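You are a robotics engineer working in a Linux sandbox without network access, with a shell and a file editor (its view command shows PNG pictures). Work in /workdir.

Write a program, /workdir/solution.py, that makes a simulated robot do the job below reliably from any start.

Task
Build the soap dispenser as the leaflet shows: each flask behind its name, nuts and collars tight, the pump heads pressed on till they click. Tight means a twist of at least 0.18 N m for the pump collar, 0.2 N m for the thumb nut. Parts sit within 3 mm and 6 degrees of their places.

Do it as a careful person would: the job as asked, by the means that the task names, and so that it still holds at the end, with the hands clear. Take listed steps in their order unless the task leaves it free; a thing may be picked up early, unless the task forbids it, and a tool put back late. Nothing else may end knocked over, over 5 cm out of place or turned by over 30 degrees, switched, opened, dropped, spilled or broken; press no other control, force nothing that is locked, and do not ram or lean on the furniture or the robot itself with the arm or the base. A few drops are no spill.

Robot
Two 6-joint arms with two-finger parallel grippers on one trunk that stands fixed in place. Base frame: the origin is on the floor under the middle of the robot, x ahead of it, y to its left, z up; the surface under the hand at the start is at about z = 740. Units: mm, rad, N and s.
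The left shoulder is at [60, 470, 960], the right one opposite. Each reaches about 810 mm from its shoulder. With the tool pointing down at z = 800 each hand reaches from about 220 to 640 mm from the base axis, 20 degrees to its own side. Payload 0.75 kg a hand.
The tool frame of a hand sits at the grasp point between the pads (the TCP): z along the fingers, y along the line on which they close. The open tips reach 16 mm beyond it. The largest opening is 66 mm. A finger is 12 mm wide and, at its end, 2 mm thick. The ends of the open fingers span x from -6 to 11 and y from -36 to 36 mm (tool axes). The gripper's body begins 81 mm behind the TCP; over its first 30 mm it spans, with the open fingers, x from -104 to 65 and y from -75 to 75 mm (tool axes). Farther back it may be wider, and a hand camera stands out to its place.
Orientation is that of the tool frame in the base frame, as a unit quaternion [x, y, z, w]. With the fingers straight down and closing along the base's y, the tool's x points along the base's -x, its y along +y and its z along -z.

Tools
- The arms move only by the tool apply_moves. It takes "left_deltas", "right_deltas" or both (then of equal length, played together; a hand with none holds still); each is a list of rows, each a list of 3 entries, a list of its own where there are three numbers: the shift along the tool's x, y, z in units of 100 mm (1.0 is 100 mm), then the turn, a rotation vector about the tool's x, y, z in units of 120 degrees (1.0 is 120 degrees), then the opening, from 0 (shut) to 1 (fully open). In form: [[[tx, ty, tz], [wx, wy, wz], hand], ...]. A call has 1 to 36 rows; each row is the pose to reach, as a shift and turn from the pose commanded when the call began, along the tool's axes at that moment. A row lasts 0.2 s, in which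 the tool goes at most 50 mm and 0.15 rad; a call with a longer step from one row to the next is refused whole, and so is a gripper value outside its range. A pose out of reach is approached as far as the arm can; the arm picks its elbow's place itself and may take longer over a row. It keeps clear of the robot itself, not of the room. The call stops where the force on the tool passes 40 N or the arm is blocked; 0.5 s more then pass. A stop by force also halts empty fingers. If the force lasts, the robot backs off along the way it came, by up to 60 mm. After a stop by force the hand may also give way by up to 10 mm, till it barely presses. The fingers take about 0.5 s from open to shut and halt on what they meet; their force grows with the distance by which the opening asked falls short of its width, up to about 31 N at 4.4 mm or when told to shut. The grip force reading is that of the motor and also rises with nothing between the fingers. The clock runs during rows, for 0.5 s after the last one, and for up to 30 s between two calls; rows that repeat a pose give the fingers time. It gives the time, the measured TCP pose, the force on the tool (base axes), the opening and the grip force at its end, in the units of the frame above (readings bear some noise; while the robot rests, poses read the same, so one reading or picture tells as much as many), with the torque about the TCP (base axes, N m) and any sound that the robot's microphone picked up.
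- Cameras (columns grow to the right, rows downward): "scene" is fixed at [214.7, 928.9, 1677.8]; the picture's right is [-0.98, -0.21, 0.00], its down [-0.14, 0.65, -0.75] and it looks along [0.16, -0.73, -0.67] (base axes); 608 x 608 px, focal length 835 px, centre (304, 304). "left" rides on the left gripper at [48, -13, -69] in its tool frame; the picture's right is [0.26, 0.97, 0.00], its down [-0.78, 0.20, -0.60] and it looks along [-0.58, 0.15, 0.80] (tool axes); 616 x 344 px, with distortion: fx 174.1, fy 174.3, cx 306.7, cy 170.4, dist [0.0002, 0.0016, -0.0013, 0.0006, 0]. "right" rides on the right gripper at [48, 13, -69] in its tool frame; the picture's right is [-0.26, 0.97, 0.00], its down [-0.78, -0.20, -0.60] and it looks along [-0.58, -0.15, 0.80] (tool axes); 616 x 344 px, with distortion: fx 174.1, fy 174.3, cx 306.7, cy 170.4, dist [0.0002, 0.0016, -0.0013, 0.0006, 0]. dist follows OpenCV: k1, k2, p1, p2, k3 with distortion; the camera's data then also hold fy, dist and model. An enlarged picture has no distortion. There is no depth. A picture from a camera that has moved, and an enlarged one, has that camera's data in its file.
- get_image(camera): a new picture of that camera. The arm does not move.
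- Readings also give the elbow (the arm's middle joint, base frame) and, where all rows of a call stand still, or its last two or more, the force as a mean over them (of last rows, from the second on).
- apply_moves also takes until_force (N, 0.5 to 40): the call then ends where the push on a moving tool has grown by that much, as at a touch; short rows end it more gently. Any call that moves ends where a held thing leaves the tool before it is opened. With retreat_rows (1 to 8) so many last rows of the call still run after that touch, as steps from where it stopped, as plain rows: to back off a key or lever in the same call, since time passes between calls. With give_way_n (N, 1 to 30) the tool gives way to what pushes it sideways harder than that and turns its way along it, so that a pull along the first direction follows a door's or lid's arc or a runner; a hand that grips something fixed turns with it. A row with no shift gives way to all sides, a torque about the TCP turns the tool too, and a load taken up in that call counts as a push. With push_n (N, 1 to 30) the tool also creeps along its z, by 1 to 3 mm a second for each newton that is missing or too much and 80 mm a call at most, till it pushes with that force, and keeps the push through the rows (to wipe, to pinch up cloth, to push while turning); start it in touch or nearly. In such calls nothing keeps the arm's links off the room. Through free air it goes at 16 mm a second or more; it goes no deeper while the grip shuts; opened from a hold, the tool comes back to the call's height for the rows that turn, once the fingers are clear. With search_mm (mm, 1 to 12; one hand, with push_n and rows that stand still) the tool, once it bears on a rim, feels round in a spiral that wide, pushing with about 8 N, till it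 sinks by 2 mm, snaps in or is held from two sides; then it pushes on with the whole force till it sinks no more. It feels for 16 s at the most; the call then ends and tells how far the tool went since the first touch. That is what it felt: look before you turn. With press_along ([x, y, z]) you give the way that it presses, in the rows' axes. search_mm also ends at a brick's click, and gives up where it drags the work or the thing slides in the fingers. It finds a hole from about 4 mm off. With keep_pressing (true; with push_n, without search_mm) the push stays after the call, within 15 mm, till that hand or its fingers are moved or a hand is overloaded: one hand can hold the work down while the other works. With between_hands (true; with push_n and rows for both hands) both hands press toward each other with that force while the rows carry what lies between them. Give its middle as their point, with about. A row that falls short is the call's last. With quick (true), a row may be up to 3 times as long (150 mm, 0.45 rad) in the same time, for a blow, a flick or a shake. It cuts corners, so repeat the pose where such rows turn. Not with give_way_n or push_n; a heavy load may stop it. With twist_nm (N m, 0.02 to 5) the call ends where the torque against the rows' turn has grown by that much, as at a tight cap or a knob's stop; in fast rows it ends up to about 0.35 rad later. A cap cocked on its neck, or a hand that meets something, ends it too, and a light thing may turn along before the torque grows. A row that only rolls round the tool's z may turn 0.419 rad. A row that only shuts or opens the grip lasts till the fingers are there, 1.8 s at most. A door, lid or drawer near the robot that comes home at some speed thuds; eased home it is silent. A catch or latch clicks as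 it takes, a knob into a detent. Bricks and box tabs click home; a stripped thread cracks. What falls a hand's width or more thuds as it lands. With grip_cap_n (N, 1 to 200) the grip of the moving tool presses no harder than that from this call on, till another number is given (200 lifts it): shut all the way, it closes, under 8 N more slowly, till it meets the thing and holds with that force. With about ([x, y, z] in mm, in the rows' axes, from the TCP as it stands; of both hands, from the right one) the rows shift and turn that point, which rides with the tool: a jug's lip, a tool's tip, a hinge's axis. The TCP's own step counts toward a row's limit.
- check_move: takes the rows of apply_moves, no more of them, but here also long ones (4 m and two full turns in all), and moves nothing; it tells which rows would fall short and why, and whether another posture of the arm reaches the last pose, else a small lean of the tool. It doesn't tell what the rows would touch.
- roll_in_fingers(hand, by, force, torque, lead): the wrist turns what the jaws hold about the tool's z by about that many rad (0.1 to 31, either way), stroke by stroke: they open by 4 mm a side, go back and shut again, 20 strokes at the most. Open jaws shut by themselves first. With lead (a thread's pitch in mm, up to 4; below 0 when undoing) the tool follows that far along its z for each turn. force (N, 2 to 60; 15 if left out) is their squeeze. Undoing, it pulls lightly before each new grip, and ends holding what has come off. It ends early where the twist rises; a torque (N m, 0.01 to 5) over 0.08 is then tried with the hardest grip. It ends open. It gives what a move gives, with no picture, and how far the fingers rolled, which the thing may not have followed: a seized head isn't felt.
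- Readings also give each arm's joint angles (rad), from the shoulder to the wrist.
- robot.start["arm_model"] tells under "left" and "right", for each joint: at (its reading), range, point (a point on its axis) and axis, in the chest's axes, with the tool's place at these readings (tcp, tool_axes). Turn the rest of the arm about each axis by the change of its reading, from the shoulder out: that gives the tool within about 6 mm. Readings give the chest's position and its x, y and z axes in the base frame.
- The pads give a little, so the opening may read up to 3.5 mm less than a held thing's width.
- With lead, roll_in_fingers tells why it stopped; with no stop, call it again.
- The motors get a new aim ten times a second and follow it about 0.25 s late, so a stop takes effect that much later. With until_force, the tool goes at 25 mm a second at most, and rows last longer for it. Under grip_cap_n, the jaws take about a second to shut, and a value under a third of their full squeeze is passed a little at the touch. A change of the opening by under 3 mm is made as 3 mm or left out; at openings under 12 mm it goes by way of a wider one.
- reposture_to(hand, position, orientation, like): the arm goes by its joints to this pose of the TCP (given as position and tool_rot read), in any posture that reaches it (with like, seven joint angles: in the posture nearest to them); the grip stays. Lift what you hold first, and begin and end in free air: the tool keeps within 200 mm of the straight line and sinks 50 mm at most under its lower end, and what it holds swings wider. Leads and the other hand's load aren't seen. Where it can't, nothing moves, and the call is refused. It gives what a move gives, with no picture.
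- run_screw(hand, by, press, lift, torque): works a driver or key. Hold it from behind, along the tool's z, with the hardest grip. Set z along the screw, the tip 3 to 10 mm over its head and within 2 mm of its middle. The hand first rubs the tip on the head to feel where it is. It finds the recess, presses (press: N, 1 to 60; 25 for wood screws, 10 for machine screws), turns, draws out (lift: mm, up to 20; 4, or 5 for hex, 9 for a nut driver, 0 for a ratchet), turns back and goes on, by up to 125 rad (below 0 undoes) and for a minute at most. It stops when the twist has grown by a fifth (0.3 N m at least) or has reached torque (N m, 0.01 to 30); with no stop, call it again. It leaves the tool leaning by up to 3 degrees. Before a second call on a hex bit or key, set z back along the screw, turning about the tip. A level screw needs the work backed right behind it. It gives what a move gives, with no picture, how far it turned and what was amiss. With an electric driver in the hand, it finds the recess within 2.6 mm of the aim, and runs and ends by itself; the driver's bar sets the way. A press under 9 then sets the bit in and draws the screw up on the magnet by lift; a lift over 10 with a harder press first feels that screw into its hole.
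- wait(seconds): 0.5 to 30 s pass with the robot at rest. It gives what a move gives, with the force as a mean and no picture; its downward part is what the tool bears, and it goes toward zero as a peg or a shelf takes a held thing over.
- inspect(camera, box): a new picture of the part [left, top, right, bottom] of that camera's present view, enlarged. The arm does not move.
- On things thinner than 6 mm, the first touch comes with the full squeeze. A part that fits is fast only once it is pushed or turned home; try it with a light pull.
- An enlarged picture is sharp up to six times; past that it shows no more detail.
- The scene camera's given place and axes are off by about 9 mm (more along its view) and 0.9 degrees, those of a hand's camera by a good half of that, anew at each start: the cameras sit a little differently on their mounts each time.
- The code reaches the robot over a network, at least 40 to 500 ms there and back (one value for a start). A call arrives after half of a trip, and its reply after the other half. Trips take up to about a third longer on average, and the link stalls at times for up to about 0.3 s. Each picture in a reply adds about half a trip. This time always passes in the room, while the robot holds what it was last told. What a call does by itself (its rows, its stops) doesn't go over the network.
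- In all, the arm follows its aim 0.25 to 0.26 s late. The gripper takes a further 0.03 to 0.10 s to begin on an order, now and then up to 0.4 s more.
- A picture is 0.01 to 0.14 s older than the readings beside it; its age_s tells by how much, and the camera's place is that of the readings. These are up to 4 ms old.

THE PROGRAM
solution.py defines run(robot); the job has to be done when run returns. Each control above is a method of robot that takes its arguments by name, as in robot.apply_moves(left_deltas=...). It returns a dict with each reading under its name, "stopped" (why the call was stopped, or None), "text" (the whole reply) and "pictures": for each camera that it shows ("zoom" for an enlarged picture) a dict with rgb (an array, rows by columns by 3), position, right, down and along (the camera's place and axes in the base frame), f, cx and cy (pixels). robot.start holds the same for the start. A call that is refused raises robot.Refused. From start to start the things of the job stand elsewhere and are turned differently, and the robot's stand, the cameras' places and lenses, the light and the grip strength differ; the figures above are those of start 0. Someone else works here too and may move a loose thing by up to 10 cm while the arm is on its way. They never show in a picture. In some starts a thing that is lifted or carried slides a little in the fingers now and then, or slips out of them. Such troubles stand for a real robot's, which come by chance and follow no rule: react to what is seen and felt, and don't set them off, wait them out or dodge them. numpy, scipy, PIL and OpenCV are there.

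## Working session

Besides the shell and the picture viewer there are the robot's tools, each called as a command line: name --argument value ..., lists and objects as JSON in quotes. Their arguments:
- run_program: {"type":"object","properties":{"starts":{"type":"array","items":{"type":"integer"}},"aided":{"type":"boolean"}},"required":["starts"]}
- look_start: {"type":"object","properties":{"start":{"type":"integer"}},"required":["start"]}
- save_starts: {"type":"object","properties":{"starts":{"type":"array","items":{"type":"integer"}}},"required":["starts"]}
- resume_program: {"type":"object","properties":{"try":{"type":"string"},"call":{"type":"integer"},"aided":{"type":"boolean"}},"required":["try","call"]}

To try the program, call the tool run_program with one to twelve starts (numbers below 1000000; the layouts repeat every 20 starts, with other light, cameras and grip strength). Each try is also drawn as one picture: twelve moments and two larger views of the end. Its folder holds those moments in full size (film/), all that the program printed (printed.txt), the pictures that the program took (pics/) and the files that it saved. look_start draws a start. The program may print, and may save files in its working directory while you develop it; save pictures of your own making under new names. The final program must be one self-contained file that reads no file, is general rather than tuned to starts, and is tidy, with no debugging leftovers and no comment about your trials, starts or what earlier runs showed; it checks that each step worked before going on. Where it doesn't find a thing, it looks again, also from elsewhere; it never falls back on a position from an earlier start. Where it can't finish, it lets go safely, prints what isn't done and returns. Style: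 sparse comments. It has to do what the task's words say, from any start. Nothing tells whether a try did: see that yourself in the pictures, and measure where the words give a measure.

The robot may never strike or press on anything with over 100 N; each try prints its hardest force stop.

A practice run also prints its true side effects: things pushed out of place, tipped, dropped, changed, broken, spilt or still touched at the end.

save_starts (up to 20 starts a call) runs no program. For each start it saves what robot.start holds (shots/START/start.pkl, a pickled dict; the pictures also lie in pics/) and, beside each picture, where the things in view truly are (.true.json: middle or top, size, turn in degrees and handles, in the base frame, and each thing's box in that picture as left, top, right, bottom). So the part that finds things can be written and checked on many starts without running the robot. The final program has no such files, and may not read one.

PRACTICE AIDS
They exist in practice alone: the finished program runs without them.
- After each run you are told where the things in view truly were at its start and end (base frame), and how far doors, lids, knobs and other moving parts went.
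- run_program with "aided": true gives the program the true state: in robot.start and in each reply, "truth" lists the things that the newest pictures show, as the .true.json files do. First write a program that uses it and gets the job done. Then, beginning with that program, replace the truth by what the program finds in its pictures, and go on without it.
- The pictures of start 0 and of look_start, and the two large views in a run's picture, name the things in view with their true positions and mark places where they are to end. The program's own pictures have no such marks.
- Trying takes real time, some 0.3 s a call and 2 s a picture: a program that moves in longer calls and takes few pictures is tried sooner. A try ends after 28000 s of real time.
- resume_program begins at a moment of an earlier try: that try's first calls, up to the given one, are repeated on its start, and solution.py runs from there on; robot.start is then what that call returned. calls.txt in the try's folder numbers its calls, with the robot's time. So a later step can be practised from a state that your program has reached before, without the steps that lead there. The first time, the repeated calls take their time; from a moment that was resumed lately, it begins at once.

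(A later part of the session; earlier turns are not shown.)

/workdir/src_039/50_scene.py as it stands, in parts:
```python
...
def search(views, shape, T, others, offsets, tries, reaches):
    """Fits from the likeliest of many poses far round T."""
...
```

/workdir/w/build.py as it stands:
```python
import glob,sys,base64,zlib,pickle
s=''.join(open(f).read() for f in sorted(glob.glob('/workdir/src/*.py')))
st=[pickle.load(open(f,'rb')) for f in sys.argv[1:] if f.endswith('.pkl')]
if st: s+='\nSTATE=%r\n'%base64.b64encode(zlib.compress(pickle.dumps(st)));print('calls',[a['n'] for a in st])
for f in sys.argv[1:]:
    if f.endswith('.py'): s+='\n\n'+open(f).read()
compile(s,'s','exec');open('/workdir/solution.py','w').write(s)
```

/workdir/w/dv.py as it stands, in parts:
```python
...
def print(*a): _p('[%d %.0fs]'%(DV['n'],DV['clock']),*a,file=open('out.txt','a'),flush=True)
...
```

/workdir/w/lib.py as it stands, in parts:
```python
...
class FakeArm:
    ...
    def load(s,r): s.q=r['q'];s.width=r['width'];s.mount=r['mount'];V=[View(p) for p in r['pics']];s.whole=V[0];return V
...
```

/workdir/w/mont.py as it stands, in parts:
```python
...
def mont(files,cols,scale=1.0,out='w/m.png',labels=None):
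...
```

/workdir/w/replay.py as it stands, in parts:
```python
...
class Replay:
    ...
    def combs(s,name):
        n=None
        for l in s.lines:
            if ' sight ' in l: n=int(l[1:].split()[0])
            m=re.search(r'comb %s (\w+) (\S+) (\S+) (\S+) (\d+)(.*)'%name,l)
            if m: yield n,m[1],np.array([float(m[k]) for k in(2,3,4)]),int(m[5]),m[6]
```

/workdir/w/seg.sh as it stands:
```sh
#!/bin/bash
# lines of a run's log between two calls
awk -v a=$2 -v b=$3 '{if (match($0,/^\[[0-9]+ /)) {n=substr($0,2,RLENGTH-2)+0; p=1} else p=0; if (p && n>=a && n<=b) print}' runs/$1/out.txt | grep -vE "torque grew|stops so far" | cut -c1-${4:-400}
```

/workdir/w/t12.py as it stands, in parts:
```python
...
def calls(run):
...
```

```bash
cd /workdir && d=$(ls -d runs/*040*76*); echo $d; ls $d/film | head -20; grep -nE "TEXT|reach_for .*cost|STEP|Trying" $d/out.txt | cut -c1-170 | tail -50
```

```text
runs/040_start76
00_0s.png
01_25s.png
02_64s.png
03_89s.png
04_131s.png
05_164s.png
06_237s.png
07_300s.png
08_415s.png
09_518s.png
10_671s.png
11_740s.png
272:[473 475s] Trying again: dropped
280:[522 514s] reach_for head right cost 9.9 direct False tilt 7 az -2 at -118.1 -156.1 761.4
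304:[555 555s] reach_for head left cost 7.7 direct False tilt 53 az -90 at -187.0 -142.8 765.2
361:[651 638s] put_back TEXT
377:[672 658s] reach_for head left cost 7.8 direct False tilt 53 az -88 at -181.9 -149.4 765.5
410:[713 700s]    TEXT stops so far: 1, the hardest at 40 N
411:[713 700s]    TEXT stopped in row 1 (left hand): the force on the tool passed its limit at 40 N (the readings are from after the stop); the commanded pose is now the 
413:[713 700s] Trying again: the left arm was stopped: stopped in row 1 (left hand): the force on the tool passed its limit at 40 N (the readings are from after the stop)
415:[714 701s]    TEXT stops so far: 1, the hardest at 40 N
416:[715 702s]    TEXT stops so far: 1, the hardest at 40 N
417:[716 704s]    TEXT stops so far: 2, the hardest at 41 N
418:[716 704s]    TEXT stopped in row 6 (left hand): the force on the tool passed its limit at 41 N (the readings are from after the stop); the commanded pose is now the 
419:[716 704s] Trying again: the left arm was stopped: stopped in row 6 (left hand): the force on the tool passed its limit at 41 N (the readings are from after the stop)
421:[717 705s]    TEXT stops so far: 2, the hardest at 41 N
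422:[718 706s]    TEXT stops so far: 2, the hardest at 41 N
423:[719 708s]    TEXT stops so far: 3, the hardest at 41 N
424:[719 708s]    TEXT stopped in row 6 (left hand): the force on the tool passed its limit at 40 N (the readings are from after the stop); the commanded pose is now the 
425:[719 708s] Trying again: the left arm was stopped: stopped in row 6 (left hand): the force on the tool passed its limit at 40 N (the readings are from after the stop)
427:[720 709s]    TEXT stops so far: 3, the hardest at 41 N
428:[721 710s]    TEXT stops so far: 3, the hardest at 41 N
429:[722 712s]    TEXT stops so far: 3, the hardest at 41 N
433:[725 714s]    TEXT stops so far: 3, the hardest at 41 N
438:[728 716s]    TEXT stops so far: 3, the hardest at 41 N
439:[729 716s]    TEXT stops so far: 3, the hardest at 41 N
440:[730 717s]    TEXT stops so far: 3, the hardest at 41 N
441:[731 718s]    TEXT stops so far: 3, the hardest at 41 N
442:[732 718s]    TEXT stops so far: 3, the hardest at 41 N
444:[733 722s]    TEXT stops so far: 3, the hardest at 41 N
445:[734 724s]    TEXT stops so far: 4, the hardest at 41 N
446:[734 724s]    TEXT stopped in row 4 (left hand): the force on the tool passed its limit at 40 N (the readings are from after the stop); the commanded pose is now the 
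447:[734 724s] Trying again: the left arm was stopped: stopped in row 4 (left hand): the force on the tool passed its limit at 40 N (the readings are from after the stop)
449:[735 724s]    TEXT stops so far: 4, the hardest at 41 N
450:[736 726s]    TEXT stops so far: 4, the hardest at 41 N
451:[737 728s]    TEXT stops so far: 5, the hardest at 41 N
452:[737 728s]    TEXT stopped in row 6 (left hand): the force on the tool passed its limit at 41 N (the readings are from after the stop); the commanded pose is now the 
453:[737 728s] Trying again: the left arm was stopped: stopped in row 6 (left hand): the force on the tool passed its limit at 41 N (the readings are from after the stop)
455:[738 729s]    TEXT stops so far: 5, the hardest at 41 N
456:[739 730s]    TEXT stops so far: 5, the hardest at 41 N
457:[740 732s]    TEXT stops so far: 6, the hardest at 42 N
458:[740 732s]    TEXT stopped in row 6 (left hand): the force on the tool passed its limit at 42 N (the readings are from after the stop); the commanded pose is now the 
459:[740 732s] Trying again: the left arm was stopped: stopped in row 6 (left hand): the force on the tool passed its limit at 42 N (the readings are from after the stop)
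461:[741 733s]    TEXT stops so far: 6, the hardest at 42 N
462:[742 734s]    TEXT stops so far: 6, the hardest at 42 N
463:[743 736s]    TEXT stops so far: 6, the hardest at 42 N
467:[746 738s]    TEXT stops so far: 7, the hardest at 42 N
468:[746 738s]    TEXT stopped in row 7 (left hand): the force on the tool passed its limit at 40 N (the readings are from after the stop); the commanded pose is now the 
469:[746 738s] Trying again: the left arm was stopped: stopped in row 7 (left hand): the force on the tool passed its limit at 40 N (the readings are from after the stop)
470:[746 738s] STEP FAILED head the head did not go into its place
472:[747 739s]    TEXT stops so far: 7, the hardest at 42 N
473:[748 740s]    TEXT stops so far: 7, the hardest at 42 N
```

```bash
cd /workdir && d=runs/040_start76; python3 -c "
from PIL import Image
for f in ('10_671s','11_740s'):
    im=Image.open('$d/film/'+f+'.png');print(im.size)
"; ls $d | grep -vE '^o[0-9]' | head -20; sed -n 377,416p $d/out.txt | cut -c1-700
```

```text
(640, 400)
(640, 400)
calls.log
calls.txt
ck_set_flasks.pkl
film
film.png
out.txt
pics
printed.txt
solution.py
[672 658s] reach_for head left cost 7.8 direct False tilt 53 az -88 at -181.9 -149.4 765.5
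[675 664s]   sight left True B 0.88/115 -0.2 0.1 0.1 | 0.0 -0.1 -0.1 
[675 664s]   sight left True S 0.93/141 -1.1 0.8 -0.4 | 0.0 -0.0 -0.3 | slid 1.5 -0.4 -0.1
[675 664s]   match head 0.80/235 -0.1 -0.1 -0.8 -0.4 0.3 0.1 @ -182.8 -148.7 765.5
[678 666s]   sight left True B 0.83/50 -0.4 0.1 -0.1 | 0.0 0.1 -0.0 
[678 666s]   sight left True S 0.85/86 -0.0 -0.1 -0.1 | -0.0 0.0 0.0 | slid 1.5 -0.5 -0.1
[678 666s]   match head 0.88/223 -0.7 0.5 0.1 -0.4 -0.3 -0.0 @ -182.7 -149.1 764.8
[682 669s] reach_for -> None 1.4 -0.2 1.0
[684 672s] take -> None width 45.2
[687 676s]   sight left True B 0.86/131 0.3 -0.8 0.3 | -0.2 -0.1 0.1 
[687 676s]   sight left False S 0.59/93 0.0 0.0 0.0 | -0.0 -0.0 -0.0 | slid 1.6 -0.4 -0.1
[687 676s]   match head 0.67/141 3.2 -0.5 1.0 -3.8 -0.7 6.0 @ -191.4 125.3 798.1
[687 676s]   match head 0.87/218 3.2 -0.5 1.9 -5.0 -12.4 5.8 @ -191.4 125.3 798.1
[690 678s]   sight left True B 0.81/121 -0.3 -0.1 -0.1 | -0.0 0.1 0.0 
[690 678s]   sight left False S 0.78/69 0.0 0.0 0.0 | 0.0 0.0 0.0 | slid 1.6 -0.4 -0.1
[690 678s]   match head 0.77/193 0.1 0.1 0.1 0.4 0.1 -0.5 @ -192.1 127.9 779.7
[692 681s]   pose err 2.6 1.3 25.6 0.5 0.1 0.1 az -38
[696 684s]   feel head False |0.2 -3.3 22.6 f13|0.3 -3.3 22.5 f12|0.4 -2.9 21.2 f12|1.2 -3.1 20.0 f20 rot 1.8 0.3 -0.6
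[700 688s]   sight left True B 0.78/109 0.0 -0.0 -0.0 | 0.0 -0.0 0.0 
[700 688s]   sight left True SL 0.75/120 -1.1 -0.8 -0.1 | 0.0 0.0 0.2 | slid 1.1 -0.5 0.2
[700 688s]   match head 0.82/204 0.0 -0.0 -0.1 -0.0 -0.0 0.0 @ -189.5 126.2 795.1
[703 690s]   sight left True B 0.86/131 -0.3 -0.1 0.2 | 0.0 0.1 0.0 
[703 690s]   sight left True S 0.82/78 -0.2 0.5 -0.1 | 0.0 0.0 -0.2 | slid 0.7 -0.6 -0.0
[703 690s]   match head 0.78/193 -0.0 0.0 0.1 0.0 -0.0 -0.0 @ -191.6 128.0 780.7
[703 690s]   pose err 2.5 0.3 28.7 0.7 -0.3 -0.2 az -38
[705 692s]   feel head False |-1.1 -2.6 22.9 f10|-0.6 -2.9 22.6 f23 rot 1.0 0.0 -0.3
[709 697s]   sight left True B 0.79/107 -0.0 -0.0 0.0 | -0.0 -0.0 -0.0 
[709 697s]   sight left True SL 0.86/125 0.4 1.0 -0.0 | 0.0 0.0 -0.4 | slid 0.3 -0.8 -0.4
[709 697s]   match head 0.81/203 0.0 -0.0 -0.0 -0.0 -0.0 0.0 @ -189.2 127.4 796.4
[712 698s]   sight left True B 0.83/119 0.2 0.0 -0.0 | 0.0 -0.1 0.0 
[712 698s]   sight left True S 0.87/103 -0.2 0.2 -0.1 | 0.0 0.0 -0.1 | slid -0.1 -1.0 -0.5
[712 698s]   match head 0.80/200 -0.0 0.0 0.0 0.0 -0.0 -0.0 @ -190.1 128.1 788.2
[712 698s]   pose err 2.4 0.3 36.1 0.9 -0.2 -0.1 az -38
[713 700s]    TEXT stops so far: 1, the hardest at 40 N
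[713 700s]    TEXT stopped in row 1 (left hand): the force on the tool passed its limit at 40 N (the readings are from after the stop); the commanded pose is now the mea
[713 700s]   feel head None  rot 0.7 0.6 0.1
[713 700s] Trying again: the left arm was stopped: stopped in row 1 (left hand): the force on the tool passed its limit at 40 N (the readings are from after the stop); the commanded pose is now the measured one
[713 700s] back_off 
[714 701s]    TEXT stops so far: 1, the hardest at 40 N
[715 702s]    TEXT stops so far: 1, the hardest at 40 N
```

View /workdir/runs/040_start76/film/11_740s.png

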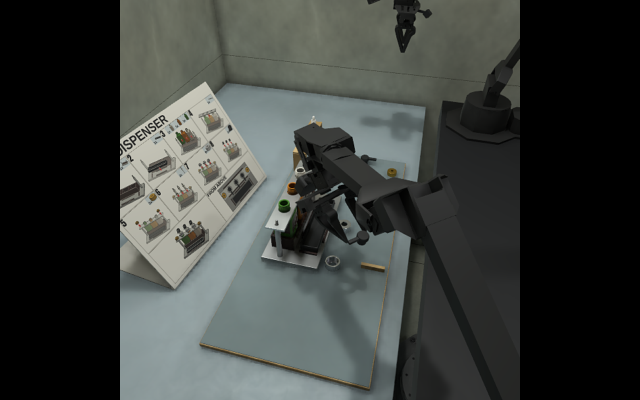

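```bash
cd /workdir && d=runs/040_start76; python3 -c "
from PIL import Image
im=Image.open('$d/film.png');print(im.size)
a=Image.open('$d/film/11_740s.png').crop((240,110,420,290)).resize((900,900),Image.LANCZOS)
import numpy as np
x=np.asarray(a.convert('RGB'))/255.
Image.fromarray((255*x**0.5).astype('uint8')).save('/tmp/m76.png')
"; grep -A22 -E '^#(712|713|716|719|722|734) ' $d/calls.log | grep -E '^#|left_(position|ft_force|joint|wrist)|stopped' | cut -c1-220
```

```text
(1280, 1000)
#713 apply_moves {'left_deltas': 1}
left_position: [318.6, 130.3, 808.7]
left_ft_force: [-3.3, 3.7, 2.5]
left_wrist_torque: [-0.28, -0.56, -0.06]
left_joint angles: [0.845, 1.093, 0.0, 0.843, 0.183, 2.053, 0.25]
stopped in row 1 (left hand): the force on the tool passed its limit at 40 N (the readings are from after the stop); the commanded pose is now the measured one
#716 apply_moves {'left_deltas': 6}
left_position: [324.0, 123.3, 855.5]
left_ft_force: [4.2, -5.8, -0.4]
left_wrist_torque: [0.07, -0.02, -0.02]
left_joint angles: [0.845, 0.991, 0.0, 0.845, 0.188, 2.079, 0.258]
stopped in row 6 (left hand): the force on the tool passed its limit at 41 N (the readings are from after the stop); the commanded pose is now the measured one
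#719 apply_moves {'left_deltas': 6}
left_position: [322.9, 125.6, 851.1]
left_ft_force: [6.2, -8.5, -2.8]
left_wrist_torque: [0.06, 0.03, -0.04]
left_joint angles: [0.841, 1.016, 0.0, 0.831, 0.197, 2.101, 0.253]
stopped in row 6 (left hand): the force on the tool passed its limit at 40 N (the readings are from after the stop); the commanded pose is now the measured one
#722 apply_moves {'left_deltas': 6}
left_position: [322.1, 129.4, 823.5]
left_ft_force: [-5.5, 5.1, 1.5]
left_wrist_torque: [-0.08, -0.06, 0.05]
left_joint angles: [0.84, 1.058, 0.0, 0.848, 0.187, 2.058, 0.239]
#725 apply_moves {'left_deltas': 3}
#734 apply_moves {'left_deltas': 4}
left_position: [325.3, 120.8, 855.0]
left_ft_force: [2.8, -4.2, 2.7]
left_wrist_torque: [-0.12, -0.49, 0.09]
left_joint angles: [0.845, 0.991, 0.0, 0.841, 0.192, 2.066, 0.258]
stopped in row 4 (left hand): the force on the tool passed its limit at 40 N (the readings are from after the stop); the commanded pose is now the measured one
```

View /tmp/m76.png

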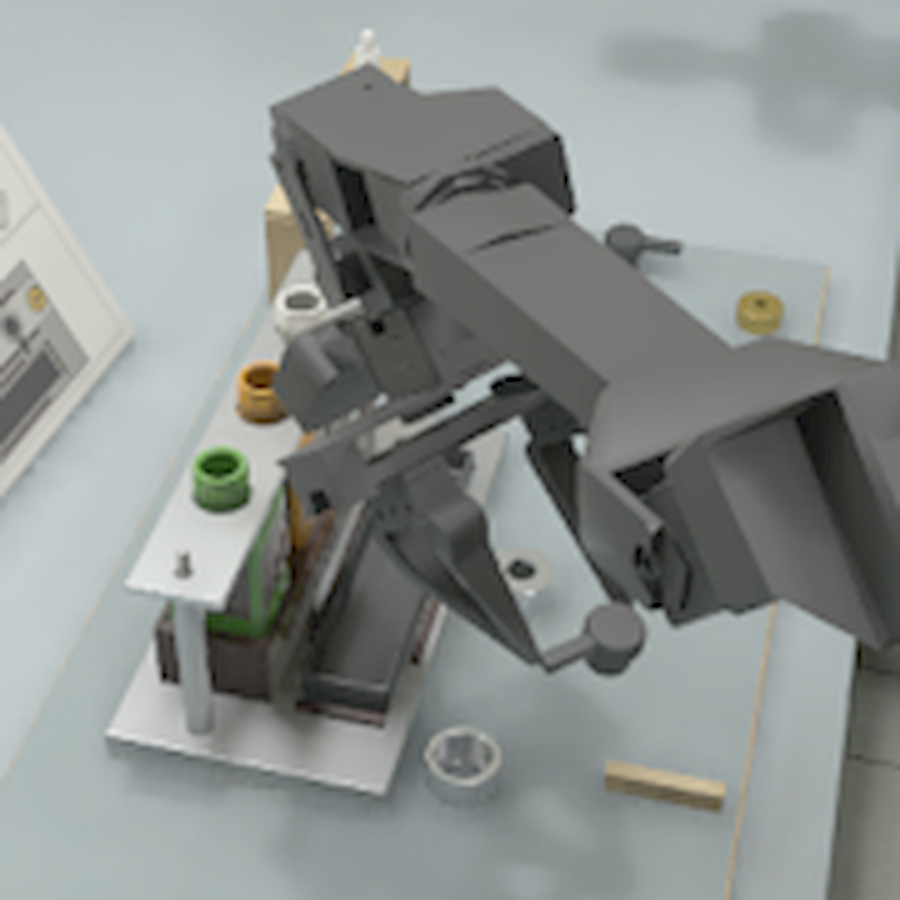

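```bash
cd /workdir && cat > /tmp/q5.py <<'E'
import glob,re,numpy as np,pickle,collections
for run in ('030','031','032','033','034','035','036','037','038','039','040'):
    out=[]
    for d in sorted(glob.glob('runs/%s_*'%run)):
        try: t=open(d+'/calls.log').read()
        except: continue
        q=np.array([eval(x) for x in re.findall(r'joint angles: (\[.*?\])',t)])
        out.append('%.2f%s'%(q[:,5].max(),'!'*('passed its limit' in t)))
    print(run,' '.join(out))
s=pickle.load(open(glob.glob('shots/*/start.pkl')[0],'rb'))
m=s['arm_model']['left']
print([j['range'] for j in (m['joints'] if 'joints' in m else m)] if not isinstance(m,dict) or 'joints' in m else m.keys())
E
python3 /tmp/q5.py
```

```text
030 1.80 1.94 1.76 1.91 1.79 1.85
031 1.80 1.93 1.78 1.93 1.81 1.79 1.64 1.72
032 1.80 1.80 1.80 1.71 1.84 1.58
033 1.87 1.89 1.68 1.83 1.74 1.93 1.79 1.80 1.95 1.76 2.01 1.80
034 1.54!
035 1.52
036 1.54
037 1.54
038 2.09 1.63 1.73 1.83 1.66 2.02 1.70 1.77 1.88 1.90 1.72 1.84
039 1.74 1.92 1.78 1.79 1.95 1.78 1.90 1.79 1.79 1.77 1.77 1.84
040 1.85 1.72 1.77 1.67 1.93 1.85 1.94 2.11!
dict_keys(['at', 'range', 'point', 'axis', 'slides', 'tcp', 'tool_axes'])
```

```bash
cd /workdir && cat > /tmp/q6.py <<'E'
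import glob,re,numpy as np,pickle,collections
s=pickle.load(open(glob.glob('shots/*/start.pkl')[0],'rb'))
print(s['arm_model']['left']['range'])
for d in ('runs/038_start121','runs/038_start126'):
    t=open(d+'/calls.log').read()
    for c in t.split('\n#'):
        for sd in ('left','right'):
            m=re.search(sd+r'_joint angles: (\[.*?\])',c)
            if m and sd+'_deltas' in c and eval(m[1])[5]>1.93: print(d[-3:],c.split()[0],sd,m[1],re.search(sd+r'_ft_force: (.*)',c)[1],re.search(sd+r'_position: (.*)',c)[1])
E
python3 /tmp/q6.py | head -30
```

```text
[[-3.05433, 3.05433], [-1.81514, 1.22173], [0.0, 0.0], [0.03491, 3.10669], [-3.05433, 3.05433], [-1.8326, 2.19911], [-3.05433, 3.05433]]
121 307 left [1.047, 0.883, 0.0, 0.703, -0.372, 2.086, 2.545] [1.3, -1.8, 1.4] [348.9, 95.5, 939.0]
126 169 left [0.483, 0.829, 0.0, 0.857, -0.162, 2.023, 2.77] [-10.4, 6.6, -0.5] [474.0, 285.7, 917.8]
126 172 left [0.483, 0.85, 0.0, 0.916, -0.155, 1.941, 2.787] [1.2, 1.6, 3.0] [473.9, 285.4, 888.6]
126 180 left [0.483, 0.819, 0.0, 0.897, -0.154, 1.99, 2.761] [0.8, -0.2, -3.8] [471.5, 285.5, 911.3]
```

```bash
cd /workdir && cat > /tmp/q7.py <<'E'
import glob,re,numpy as np,pickle
for d in ('040_start76','038_start121','038_start126'):
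    st=pickle.load(open('runs/%s/ck_set_flasks.pkl'%d,'rb'))
    print(d,np.round(st['arms'][0]['cal']['state'][6:12],3))
A=[a['cal']['state'][6:12] for f in glob.glob('runs/03[389]*/ck_set_flasks.pkl') for a in pickle.load(open(f,'rb'))['arms']]
print(np.round(np.std(A,0),3),np.round(np.abs(A).max(0),3))
for d in sorted(glob.glob('runs/0[34]*')):
    try: t=open(d+'/calls.log').read()
    except: continue
    q=np.array([eval(x) for x in re.findall(r'joint angles: (\[.*?\])',t)])
    k=(q[:,5]>1.86)&(abs(q[:,6])<1.5)
    if k.any(): print(d,q[k][q[k][:,5].argmax()])
E
python3 /tmp/q7.py; bash w/seg.sh 038_start126 160 182 150 | grep -E "reach_for|put"
```

```text
040_start76 [-0.005 -0.006  0.003 -0.013  0.01  -0.017]
038_start121 [ 0.017  0.007 -0.008  0.007 -0.004 -0.047]
038_start126 [-0.006 -0.004  0.006 -0.058  0.006 -0.036]
[0.011 0.005 0.006 0.037 0.024 0.041] [0.028 0.014 0.021 0.083 0.054 0.082]
runs/040_start76 [0.845 0.962 0.    0.771 0.202 2.11  0.274]
[165 177s] put lotion flask 0.0 -60.0 764.0 ========
[168 182s] reach_for lotion flask left cost 0.8 direct True tilt 37 az 137 at -61.2 289.5 752.0
[178 196s] reach_for -> None -1.1 -0.7 -0.3
```

```bash
cd /workdir && for s in 63 67 74; do echo == $s; awk '/put insert/{p=1} p' runs/040_start$s/out.txt | grep -E "TEXT|reach_for .*cost|STEP|Trying|comb .* L|put |sits|feel" | cut -c1-150 | head -42; done
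```

```text
== 63
[713 918s] put insert 0.2 59.6 777.9 ========
[717 927s] reach_for insert right cost 3.7 direct False tilt 44 az 9 at 35.2 -192.2 755.6
[731 946s] DROPPED TEXT insert 29.9 -179.7 900.4
[731 946s] Trying again: dropped
[742 953s] comb insert right -20.0 -245.0 790.0 200 0.96/164 34.4 -192.2 835.6 L1
[750 975s] comb insert right 34.4 -192.2 835.6 22 0.91/161 35.2 -191.9 834.7 L1
[760 984s] comb insert right -60.0 -280.0 770.0 200 0.87/116 37.5 -189.4 832.4 L0
[771 1009s] comb insert right 37.5 -189.4 832.4 22 0.95/173 35.0 -191.5 835.1 L0
[779 1020s] comb insert right -130.0 -240.0 760.0 200 0.97/161 34.3 -190.8 834.8 L0
[787 1042s] comb insert right 34.3 -190.8 834.8 22 0.84/78 37.5 -189.6 827.0 L3
[809 1077s] comb insert left -150.0 30.0 760.0 200 1.00/92 36.5 -193.3 834.6 L1
[820 1100s] comb insert left 36.5 -193.3 834.6 22 0.96/158 34.5 -191.5 836.4 L1 | 0.75/163 -0.6 -61.2 865.4 L29
[830 1112s] comb insert left -20.0 245.0 790.0 200 0.78/94 -7.4 -54.4 859.5 L14
[841 1134s] comb insert left -7.4 -54.4 859.5 22 0.70/155 -1.4 -59.9 866.2 L27
[861 1192s] reach_for insert right cost 3.6 direct False tilt 44 az 9 at 35.3 -191.9 755.6
[903 1239s]   feel insert True |1.9 0.7 93.3 f2|0.0 -0.0 74.3 f2|-1.0 -0.4 61.8 f0|-1.6 0.3 51.5 f1|-1.7 1.1 45.8 f2|-1.3 1.5 43.4 f1|-1.4 1.9 41.7 f0
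[908 1243s] sits -> True insert 1.1 0.0 0.0 0.0 0.0 -0.0
[908 1243s] reach_for insert left cost 0.2 direct True tilt 37 az -40 at 0.8 -59.3 777.9
[950 1294s]   feel insert True |0.2 0.7 107.2 f2|0.4 0.4 94.7 f3|0.5 0.1 83.8 f4|-0.1 -0.7 71.9 f3|0.6 -0.7 59.1 f3|0.4 -1.2 49.1 f4|-0.5 -0.8 42.7 f3
[955 1298s] sits -> True insert 0.3 -1.3 0.0 0.0 0.0 0.0
[955 1298s] put insert 0.5 -0.4 777.9 ========
[959 1306s] reach_for insert right cost 2.6 direct True tilt 60 az -31 at 34.3 -247.3 755.6
[972 1324s] DROPPED TEXT insert 26.2 -173.0 918.2
[972 1324s] Trying again: dropped
[995 1352s] comb insert right -60.0 -280.0 770.0 200 0.81/97 96.2 -181.9 748.7 L85 | 0.77/88 98.0 -180.5 746.4 L85 | 0.75/85 94.5 -183.1 750.8 L89
[1031 1414s] comb insert right -150.0 -30.0 760.0 200 0.65/66 -3.4 -1.3 856.9 L1
[1060 1469s] comb insert left -20.0 245.0 790.0 200 0.71/86 11.9 -245.9 840.2 L10
[1071 1493s] comb insert left 11.9 -245.9 840.2 22 0.68/144 -1.6 -59.2 865.0 L30
[1092 1552s] reach_for insert right cost 2.5 direct True tilt 60 az -41 at 33.2 -302.1 755.6
[1137 1605s]   feel insert True |-1.1 0.8 101.8 f2|-0.9 1.1 91.3 f2|-0.7 0.4 79.2 f2|-0.0 1.0 73.8 f2|-0.6 -0.0 62.6 f3|0.6 0.6 53.2 f3|0.2 0.5 45.4 f
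[1142 1610s] sits -> True insert -1.7 0.8 0.0 0.0 0.0 0.0
[1142 1610s] put insert 0.5 -60.3 777.9 ========
[1195 1656s] comb insert right -20.0 -245.0 790.0 200 0.80/118 100.5 -182.0 744.1 L77 | 0.79/117 93.3 -185.1 751.9 L103 | 0.69/102 105.7 -179.5 739.1 
== 67
[551 596s] put insert 0.1 59.5 777.9 ========
[554 600s] reach_for insert right cost 4.4 direct False tilt 44 az -0 at 35.9 -190.6 755.6
[568 617s]    TEXT heard: thud
[568 617s] DROPPED TEXT insert 17.2 -142.2 911.0
[568 617s] Trying again: dropped
[580 624s] comb insert right -20.0 -245.0 790.0 200 0.97/166 34.2 -190.2 834.7 L1
[588 645s] comb insert right 34.2 -190.2 834.7 22 0.94/163 35.0 -190.8 834.7 L1
[597 652s] comb insert right -60.0 -280.0 770.0 200 0.88/85 39.7 -186.4 829.7 L1
[608 676s] comb insert right 39.7 -186.4 829.7 22 0.94/170 34.6 -190.8 834.9 L0
[616 685s] comb insert right -130.0 -240.0 760.0 200 0.90/146 31.1 -192.0 841.2 L2
[624 706s] comb insert right 31.1 -192.0 841.2 22 0.95/167 35.1 -190.6 834.5 L1
[646 742s] comb insert left -150.0 30.0 760.0 200 0.96/165 32.0 -188.4 836.7 L1
[657 766s] comb insert left 32.0 -188.4 836.7 22 0.98/159 34.4 -190.8 835.6 L0 | 0.64/98 -5.5 65.1 857.8 L19
[667 776s] comb insert left -20.0 245.0 790.0 200 0.90/141 33.0 -183.7 837.8 L1
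[678 800s] comb insert left 33.0 -183.7 837.8 22 0.98/155 34.9 -191.0 834.8 L0
[700 859s] reach_for insert right cost 4.4 direct False tilt 44 az 0 at 35.4 -190.6 755.6
[741 900s]   feel insert True |1.6 -0.8 103.9 f2|0.9 -0.7 88.8 f2|0.2 -0.5 77.5 f2|-0.6 -0.2 67.3 f2|-0.1 0.5 61.0 f2|-0.0 0.9 53.8 f3|0.1 1.3 46.7 f3
[746 904s] sits -> True insert -0.1 -0.9 0.0 0.0 0.0 -0.0
[746 904s] reach_for insert left cost 1.3 direct True tilt 52 az -30 at 0.5 -60.8 777.9
[792 954s]   feel insert True |-1.1 -1.2 105.8 f2|-0.1 -0.2 94.5 f2|-0.7 0.1 81.6 f2|0.4 -1.6 70.8 f3|-0.5 -0.9 58.6 f2|0.4 -0.4 48.5 f3|-0.0 -1.0 42.
[797 958s] sits -> True insert 0.3 0.2 0.0 0.0 0.0 0.0
[797 958s] put insert 0.7 -0.8 777.9 ========
[802 966s] reach_for insert right cost 1.6 direct True tilt 52 az -30 at 34.9 -245.4 755.6
[816 982s] DROPPED TEXT insert 33.4 -229.1 926.5
[816 982s] Trying again: dropped
[878 1094s] comb insert left -20.0 245.0 790.0 200 0.76/71 -7.3 -59.9 855.2 L16
[888 1115s] comb insert left -7.3 -59.9 855.2 22 0.70/156 -1.2 -59.6 866.1 L29
[909 1166s] reach_for insert right cost 1.6 direct True tilt 52 az -40 at 35.2 -300.4 755.6
[919 1177s] Trying again: the fingers did not get down beside the insert
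[921 1180s] reach_for insert right cost 1.6 direct True tilt 52 az -40 at 35.4 -300.8 755.5
[931 1188s] Trying again: the fingers did not get down beside the insert
[933 1191s] reach_for insert right cost 1.6 direct True tilt 52 az -40 at 35.3 -301.0 755.4
[943 1199s] Trying again: the fingers did not get down beside the insert
[945 1202s] reach_for insert right cost 1.6 direct True tilt 52 az -40 at 35.3 -301.2 755.4
[953 1208s] Trying again: the fingers did not get down beside the insert
[955 1211s] reach_for insert right cost 1.6 direct True tilt 52 az -40 at 35.6 -301.7 755.0
[963 1217s] Trying again: the fingers did not get down beside the insert
[965 1221s] reach_for insert right cost 1.6 direct True tilt 52 az -40 at 35.7 -301.8 755.0
[1011 1265s]   feel insert True |-0.5 0.7 97.6 f2|-1.0 0.9 86.6 f2|-0.0 -0.6 75.7 f2|0.4 0.2 68.8 f1|0.2 0.4 59.6 f2|-0.7 0.1 49.9 f1|-0.1 0.5 47.3 f3
[1016 1269s] sits -> True insert 1.8 0.1 0.0 0.0 0.0 0.0
[1016 1269s] put insert -0.0 -60.3 777.9 ========
[1131 1453s] Trying again: no insert was found
== 74
[586 568s] put insert -0.3 59.5 777.9 ========
[590 576s] reach_for insert right cost 1.5 direct True tilt 52 az 80 at 34.9 -300.2 755.6
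[603 590s] DROPPED TEXT insert 33.4 -292.6 921.7
[603 590s] Trying again: dropped
[617 596s] comb insert right -20.0 -245.0 790.0 200 0.94/135 35.3 -300.1 834.1 L0
[634 624s] comb insert right -60.0 -280.0 770.0 200 0.97/146 36.4 -298.9 833.4 L0
[643 647s] comb insert right 36.4 -298.9 833.4 22 0.94/169 34.4 -300.4 835.8 L1
[651 654s] comb insert right -130.0 -240.0 760.0 200 0.98/156 39.9 -299.0 835.9 L1
[670 683s] comb insert right -150.0 -30.0 760.0 200 0.99/134 36.9 -302.3 832.6 L1
[681 706s] comb insert right 36.9 -302.3 832.6 22 0.94/92 38.3 -297.6 831.0 L1 | 0.74/90 -6.2 4.0 855.3 L27
[722 813s] reach_for insert right cost 1.5 direct True tilt 52 az 80 at 35.0 -300.4 755.6
[767 855s]   feel insert True |0.2 -0.6 101.5 f2|-0.4 -0.3 88.9 f2|-0.5 -0.6 76.5 f1|0.4 -0.6 69.3 f2|0.8 -0.7 62.2 f2|1.0 -0.8 54.3 f2|1.9 -0.5 50.3 
[772 858s] sits -> True insert -0.1 0.8 0.0 0.0 0.0 0.0
[772 858s] put insert -0.9 0.5 777.9 ========
[775 862s] reach_for insert right cost 0.6 direct True tilt 44 az 80 at 34.2 -245.3 755.6
[788 877s]    TEXT heard: thud
[788 877s] DROPPED TEXT insert 20.6 -137.6 911.3
[788 877s] Trying again: dropped
[802 882s] comb insert right -20.0 -245.0 790.0 200 0.65/69 111.5 -203.3 750.1 L96
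[812 902s] comb insert right 111.5 -203.3 750.1 22 0.89/236 117.5 -202.1 751.2 L86
[812 902s] Trying again: no hand can take the insert
[825 911s] comb insert right -20.0 -245.0 790.0 200 0.69/70 105.6 -202.2 756.1 L79
[907 1083s] reach_for insert right cost 0.6 direct True tilt 44 az 80 at 35.1 -190.1 755.6
[950 1121s]   feel insert True |-0.3 1.3 104.8 f2|-0.7 0.4 90.8 f1|0.3 -0.5 81.4 f2|0.2 -1.4 72.6 f2|1.1 -0.8 66.6 f2|1.6 -1.5 59.2 f2|2.5 -1.7 50.0 f
[955 1124s] sits -> True insert -0.5 0.2 0.0 0.0 0.0 0.0
[955 1124s] put insert 0.1 -59.8 777.9 ========
[962 1127s] reach_for insert right cost 0.0 direct True tilt 37 az 40 at -2.7 -63.8 777.9
[965 1131s] Trying again: the insert is not where it was
[998 1184s] comb insert right -20.0 -245.0 790.0 200 0.65/83 114.7 -202.1 748.3 L88
[1009 1203s] comb insert right 114.7 -202.1 748.3 22 0.98/233 117.2 -202.6 751.2 L87 | 0.95/239 116.5 -203.3 752.5 L87 | 0.94/236 115.6 -204.3 754.2 L
[1009 1203s] Trying again: no hand can take the insert
[1022 1212s] comb insert right -20.0 -245.0 790.0 200 0.69/85 112.9 -202.7 749.9 L89
[1033 1231s] comb insert right 112.9 -202.7 749.9 22 0.96/243 115.8 -203.5 751.8 L86 | 0.97/235 115.6 -203.7 752.1 L87 | 0.96/238 115.6 -203.8 752.2 L
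[1033 1231s] Trying again: no hand can take the insert
[1229 1583s] Trying again: no insert was found
```

```bash
cd /workdir && cat > /tmp/s1.py <<'E'
import glob,re
for f in sorted(glob.glob('runs/*/out.txt')):
    L=open(f).read().split('\n')
    if any('DROPPED' in l for l in L): continue
    cur=None
    for i,l in enumerate(L):
        m=re.search(r'reach_for (.*?) (left|right) cost',l)
        if m: cur=m[1];k=i
        if cur=='insert' and re.search(r'TEXT.*(left the|slid|slip|thud|leaves)',l):
            print('==',f);print('\n'.join(x[:170] for x in [L[k]]+[x for x in L[k:i+60] if re.search('take ->|TEXT|Trying|reach_for .* cost|Giving|comb|sits',x)][1:9]));print(L[-2][:100]);cur=None
E
python3 /tmp/s1.py
```

```text
== runs/018_start48/out.txt
[614 825s] reach_for insert right cost 3.6 direct False tilt 44 az 100 at 34.9 -300.4 753.7
[626 839s] take -> None width 12.5
[643 855s]    TEXT stops so far: 1, the hardest at 40 N
[643 855s]    TEXT stopped in row 1 (right hand): the force on the tool passed its limit at 40 N (the readings are from after the stop); the commanded pose is now the me
[643 855s] Trying again: the right arm was stopped: clock: 854.6
[644 855s]    TEXT stops so far: 1, the hardest at 40 N
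[645 857s]    TEXT stops so far: 1, the hardest at 40 N
[646 858s]    TEXT stops so far: 1, the hardest at 40 N
[649 860s]    TEXT stops so far: 1, the hardest at 40 N
[684 891s] END real 3473 moves 3213 pics 210
== runs/021_start57/out.txt
[595 838s] reach_for insert right cost 2.7 direct True tilt 60 az 89 at 33.6 -302.4 755.6
[607 851s] take -> None width 12.6
[608 852s]    TEXT stopped in row 4 (right hand): the held thing left the tool; the commanded pose is now the measured one
[608 852s] Trying again: the right arm was stopped: stopped in row 4 (right hand): the held thing left the tool; the commanded pose is now the measured one
[619 859s] reach_for insert right cost 3.0 direct True tilt 60 az -21 at 35.3 -192.2 755.6
[630 872s] take -> None width 10.4
[631 873s]    TEXT stopped in row 3 (right hand): the held thing left the tool; the commanded pose is now the measured one
[631 873s] Trying again: the right arm was stopped: stopped in row 3 (right hand): the held thing left the tool; the commanded pose is now the measured one
[641 879s] reach_for insert right cost 2.8 direct True tilt 60 az -41 at 33.3 -247.4 755.6
[1178 1271s] END real 2353 moves 1790 pics 419
== runs/021_start57/out.txt
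[619 859s] reach_for insert right cost 3.0 direct True tilt 60 az -21 at 35.3 -192.2 755.6
[630 872s] take -> None width 10.4
[631 873s]    TEXT stopped in row 3 (right hand): the held thing left the tool; the commanded pose is now the measured one
[631 873s] Trying again: the right arm was stopped: stopped in row 3 (right hand): the held thing left the tool; the commanded pose is now the measured one
[641 879s] reach_for insert right cost 2.8 direct True tilt 60 az -41 at 33.3 -247.4 755.6
[653 892s] take -> None width 12.6
[689 925s] sits -> True insert 0.2 0.6 0.0 0.0 0.0 0.0
[1178 1271s] END real 2353 moves 1790 pics 419
== runs/024_start79/out.txt
[870 1217s] reach_for insert right cost 2.8 direct True tilt 60 az 0 at 36.8 -188.8 755.6
[883 1231s]    TEXT stopped in row 4 (right hand): the held thing left the tool; the commanded pose is now the measured one
[883 1231s] Trying again: the right arm was stopped: stopped in row 4 (right hand): the held thing left the tool; the commanded pose is now the measured one
[890 1237s] reach_for insert right cost 2.9 direct True tilt 60 az 0 at 38.0 -188.2 755.6
[903 1253s] take -> None width 12.6
[940 1288s] sits -> True insert -0.8 0.1 0.0 0.0 0.0 -0.0
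[943 1292s] reach_for collar left cost 1.7 direct True tilt 44 az -40 at -47.8 -180.5 752.0
[956 1314s] take -> None width 30.8
[1648 2329s] END real 4580 moves 4157 pics 287
```

```bash
cd /workdir && for s in 61 65 69 72; do echo == $s; awk '/put insert/{p=1} p' runs/040_start$s/out.txt | grep -E "TEXT|reach_for .*cost|STEP|Trying|comb .* L|sits" | cut -c1-130 | head -16; done; cat w/replay.py; cat w/mont.py; ls runs/040_start67/pics | awk -F_ '$1>816 && $1<835' | head -30
```

```text
== 61
[737 1057s] reach_for insert right cost 4.2 direct False tilt 52 az 90 at 34.8 -300.7 755.6
[751 1079s]    TEXT heard: thud
[751 1079s] DROPPED TEXT insert 30.7 -251.4 919.3
[751 1079s] Trying again: dropped
[837 1282s] reach_for insert right cost 4.2 direct False tilt 52 az -10 at 34.9 -190.3 755.6
[884 1338s] sits -> True insert 0.6 -0.0 0.0 0.0 0.0 0.0
[884 1338s] reach_for insert left cost 0.2 direct True tilt 37 az -40 at 0.2 -59.5 777.9
[933 1398s] sits -> True insert 0.2 -1.1 0.0 0.0 0.0 0.0
[941 1407s] reach_for insert right cost 3.3 direct True tilt 60 az -30 at 35.2 -245.3 755.6
[955 1430s]    TEXT heard: thud
[955 1430s] DROPPED TEXT insert 20.4 -192.9 925.1
[955 1430s] Trying again: dropped
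== 65
[646 758s] reach_for insert right cost 1.6 direct True tilt 52 az 100 at 33.5 -300.8 755.6
[660 776s] DROPPED TEXT insert 32.4 -299.3 923.0
[660 776s] Trying again: dropped
[682 805s] comb insert right -60.0 -280.0 770.0 200 0.67/74 -1.9 -62.3 861.2 L24
[728 918s] comb insert left -20.0 245.0 790.0 200 0.68/64 -4.6 -61.6 855.3 L13
[755 990s] reach_for insert right cost 1.6 direct True tilt 52 az -30 at 34.8 -190.1 755.6
[805 1044s] sits -> True insert 1.3 0.0 0.0 0.0 0.0 0.0
[811 1048s] reach_for insert right cost 0.6 direct True tilt 44 az -40 at 34.2 -245.3 755.6
[825 1067s]    TEXT heard: thud
[825 1067s] DROPPED TEXT insert 15.0 -183.1 914.3
[825 1067s] Trying again: dropped
[850 1093s] comb insert right -60.0 -280.0 770.0 200 0.78/88 90.0 -170.4 751.7 L86 | 0.77/88 89.9 -170.2 751.5 L88
[861 1118s] comb insert right 90.0 -170.4 751.7 22 0.74/145 86.7 -171.7 756.0 L80 | 0.65/122 -1.1 -64.2 858.6 L11
[872 1126s] comb insert right 89.9 -170.2 751.5 22 0.77/147 85.3 -172.3 758.8 L79 | 0.66/120 -1.9 -65.7 859.2 L10
[892 1157s] comb insert right -150.0 -30.0 760.0 200 0.68/169 -88.4 24.4 765.9 L94 | 0.68/73 31.1 -301.2 840.3 L12
[1037 1390s] comb insert right -60.0 -280.0 770.0 200 0.80/94 91.4 -169.6 750.1 L82 | 0.79/90 90.8 -170.1 750.9 L83
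== 69
[683 670s] reach_for insert right cost 4.1 direct False tilt 44 az 10 at 35.7 -189.9 755.6
[699 686s]    TEXT heard: thud
[699 686s] DROPPED TEXT insert 12.0 -106.7 901.4
[699 686s] Trying again: dropped
[700 687s]    TEXT heard: thud
[723 714s] comb insert right -150.0 -30.0 760.0 200 0.70/194 -96.4 -34.1 768.5 L86 | 0.66/73 -2.3 61.6 859.4 L13
[733 733s] comb insert right -96.4 -34.1 768.5 22 0.68/135 -93.5 -30.0 764.6 L86 | 0.67/106 -91.1 -38.8 761.8 L89
[779 816s] comb insert left -20.0 245.0 790.0 200 0.67/83 -0.8 62.7 858.5 L9
[807 888s] reach_for insert right cost 4.2 direct False tilt 44 az -30 at 35.6 -245.2 755.6
[853 927s] sits -> True insert -0.7 0.5 0.0 0.0 0.0 0.0
[853 927s] reach_for insert left cost 0.9 direct True tilt 44 az -40 at -0.6 -60.6 777.9
[900 971s] sits -> True insert -1.5 0.6 0.0 0.0 0.0 -0.0
[908 978s] reach_for insert right cost 1.8 direct True tilt 52 az -40 at 34.7 -299.5 755.6
[923 995s]    TEXT heard: thud
[923 995s] DROPPED TEXT insert 16.8 -222.8 908.7
[923 995s] Trying again: dropped
== 72
[597 766s] reach_for insert right cost 0.4 direct True tilt 37 az -80 at 35.5 -299.9 755.6
[611 788s]    TEXT heard: thud
[611 788s] DROPPED TEXT insert 30.0 -229.0 920.2
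[611 788s] Trying again: dropped
[695 999s] reach_for insert right cost 0.4 direct True tilt 37 az -70 at 35.6 -244.9 755.6
[743 1056s] sits -> True insert -0.4 -1.1 0.0 0.0 0.0 -0.0
[749 1061s] reach_for insert right cost 0.2 direct True tilt 30 az 50 at 35.3 -189.7 755.6
[763 1082s]    TEXT heard: thud
[763 1082s] DROPPED TEXT insert 15.5 -54.8 908.0
[763 1082s] Trying again: dropped
[809 1166s] comb insert right -130.0 -240.0 760.0 200 0.68/159 -92.5 -34.5 766.5 L85
[820 1189s] comb insert right -92.5 -34.5 766.5 22 0.67/135 -95.7 -41.2 769.3 L80 | 0.70/100 -91.2 -31.2 763.3 L86
[916 1340s] comb insert right -20.0 -245.0 790.0 200 0.72/71 41.2 -129.4 768.6 L93
[993 1514s] Trying again: no insert was found
exec(open('/workdir/w/lib.py').read())
import re
class Replay:
    def __init__(s,d,ck='set_flasks'):
        s.d=d;fs=sorted(glob.glob(d+'/pics/*_zoom.json'),key=lambda f:int(os.path.basename(f).split('_')[0]))
        s.pic=dict(zip([int(l.split()[0]) for l in open(d+'/calls.txt') if 'inspect' in l],fs))
        s.rep={int(b.split()[0]):b for b in open(d+'/calls.log').read().split('#')[1:]}
        s.lines=open(d+'/out.txt').read().split('\n')
        if os.path.exists(d+'/ck_%s.pkl'%ck): s.st=pickle.load(open(d+'/ck_%s.pkl'%ck,'rb'));return
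        s.st=pickle.load(open('/workdir/runs/029_start97/ck_%s.pkl'%ck,'rb'));s.st['board']=np.eye(4)
        for t in s.st['things'][8:]: t['T']=None
        for side,n0 in(('right',6),('left',19)):
            A=s.at(n0,side)[1];S=Scene();A.calibration=Calibration(A.chain,pose((520,40,0)))
            if side=='left': A.calibration.adopt(cal)
            A.mount=inv(calibrate_mount(A,s.view(n0-1)).T);S.take_in(A,S.locate(A,[s.view(n0-1),s.view(n0)]))
            for n in n0+np.array([3,6,9]): A.q=s.at(n,side)[1].q;S.sight(A,[s.view(n-1),s.view(n)],S.landmarks())
            cal=A.calibration;s.st['arms'][side=='right'].update(mount=A.mount,cal={k:getattr(cal,k) for k in('start','last','state','cov')})
        pickle.dump(s.st,open(d+'/ck_%s.pkl'%ck,'wb'))
    def view(s,n):
        j=json.load(open(s.pic[n]));j['rgb']=cv2.imread(s.pic[n][:-4]+'png')[:,:,::-1];return View(j)
    def at(s,n,side):
        S=Scene();st=pickle.loads(pickle.dumps(s.st))
        for t,d in zip(S.things,st['things']): t.__dict__.update(d)
        S.board.T=S.rack.T=st['board'];A=FakeArm(side);d=st['arms'][side=='right'];A.calibration.__dict__.update(d['cal']);A.mount=d['mount']
        b=s.rep[max(k for k in s.rep if k<n)];g=lambda k:eval(re.search(side+'_'+k+': (.*)',b)[1])
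        A.q=A.chain.inverse(pose(g('position'),Rotation.from_quat(g('tool_rot')).as_matrix()));A.width=g('grip_width');return S,A
    def combs(s,name):
        n=None
        for l in s.lines:
            if ' sight ' in l: n=int(l[1:].split()[0])
            m=re.search(r'comb %s (\w+) (\S+) (\S+) (\S+) (\d+)(.*)'%name,l)
            if m: yield n,m[1],np.array([float(m[k]) for k in(2,3,4)]),int(m[5]),m[6]
import sys,cv2,numpy as np
def mont(files,cols,scale=1.0,out='w/m.png',labels=None):
    ims=[cv2.imread(f) if isinstance(f,str) else f for f in files]
    ims=[cv2.resize(i,None,fx=scale,fy=scale,interpolation=cv2.INTER_AREA if scale<1 else cv2.INTER_CUBIC) for i in ims]
    h=max(i.shape[0] for i in ims); w=max(i.shape[1] for i in ims)
    rows=(len(ims)+cols-1)//cols
    M=np.zeros((rows*h,cols*w,3),np.uint8)
    for k,i in enumerate(ims):
        r,c=divmod(k,cols); M[r*h:r*h+i.shape[0],c*w:c*w+i.shape[1]]=i
        t=labels[k] if labels else (files[k].split('/')[-1] if isinstance(files[k],str) else str(k))
        cv2.putText(M,t,(c*w+3,r*h+14),0,0.45,(0,255,255),1)
    cv2.imwrite(out,M)
if __name__=='__main__':
    mont(sys.argv[4:],int(sys.argv[1]),float(sys.argv[2]),sys.argv[3])
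817_zoom.json
817_zoom.png
818_zoom.json
818_zoom.png
820_zoom.json
820_zoom.png
821_zoom.json
821_zoom.png
823_zoom.json
823_zoom.png
824_zoom.json
824_zoom.png
825_zoom.json
825_zoom.png
```

```bash
cd /workdir && python3 w/build.py && cat > /tmp/i1.py <<'E'
exec(open('/workdir/w/replay.py').read())
sys.path.insert(0,'w');from mont import mont
ims=[];lab=[]
for s in (61,63,65,67,69,72,74):
    R=Replay('runs/040_start%d'%s)
    drops=[int(l[1:].split()[0]) for l in R.lines if 'DROPPED TEXT insert' in l]
    C=list(R.combs('insert'))
    for n0 in drops:
        c=[c for c in C if c[0]>n0 and c[1]=='right' and c[2][0]==-20]
        if c:
            im=cv2.imread(R.pic[c[0][0]-1][:-4]+'png');ims.append((255*(im[10:230,140:470]/255.)**.8).astype('uint8'));lab.append('%d %d'%(s,c[0][0]))
mont(ims,4,1.15,'/tmp/i1.png',lab)
E
sed -i '1i import sys' /tmp/i1.py; python3 /tmp/i1.py
```

```text
(no output)
```

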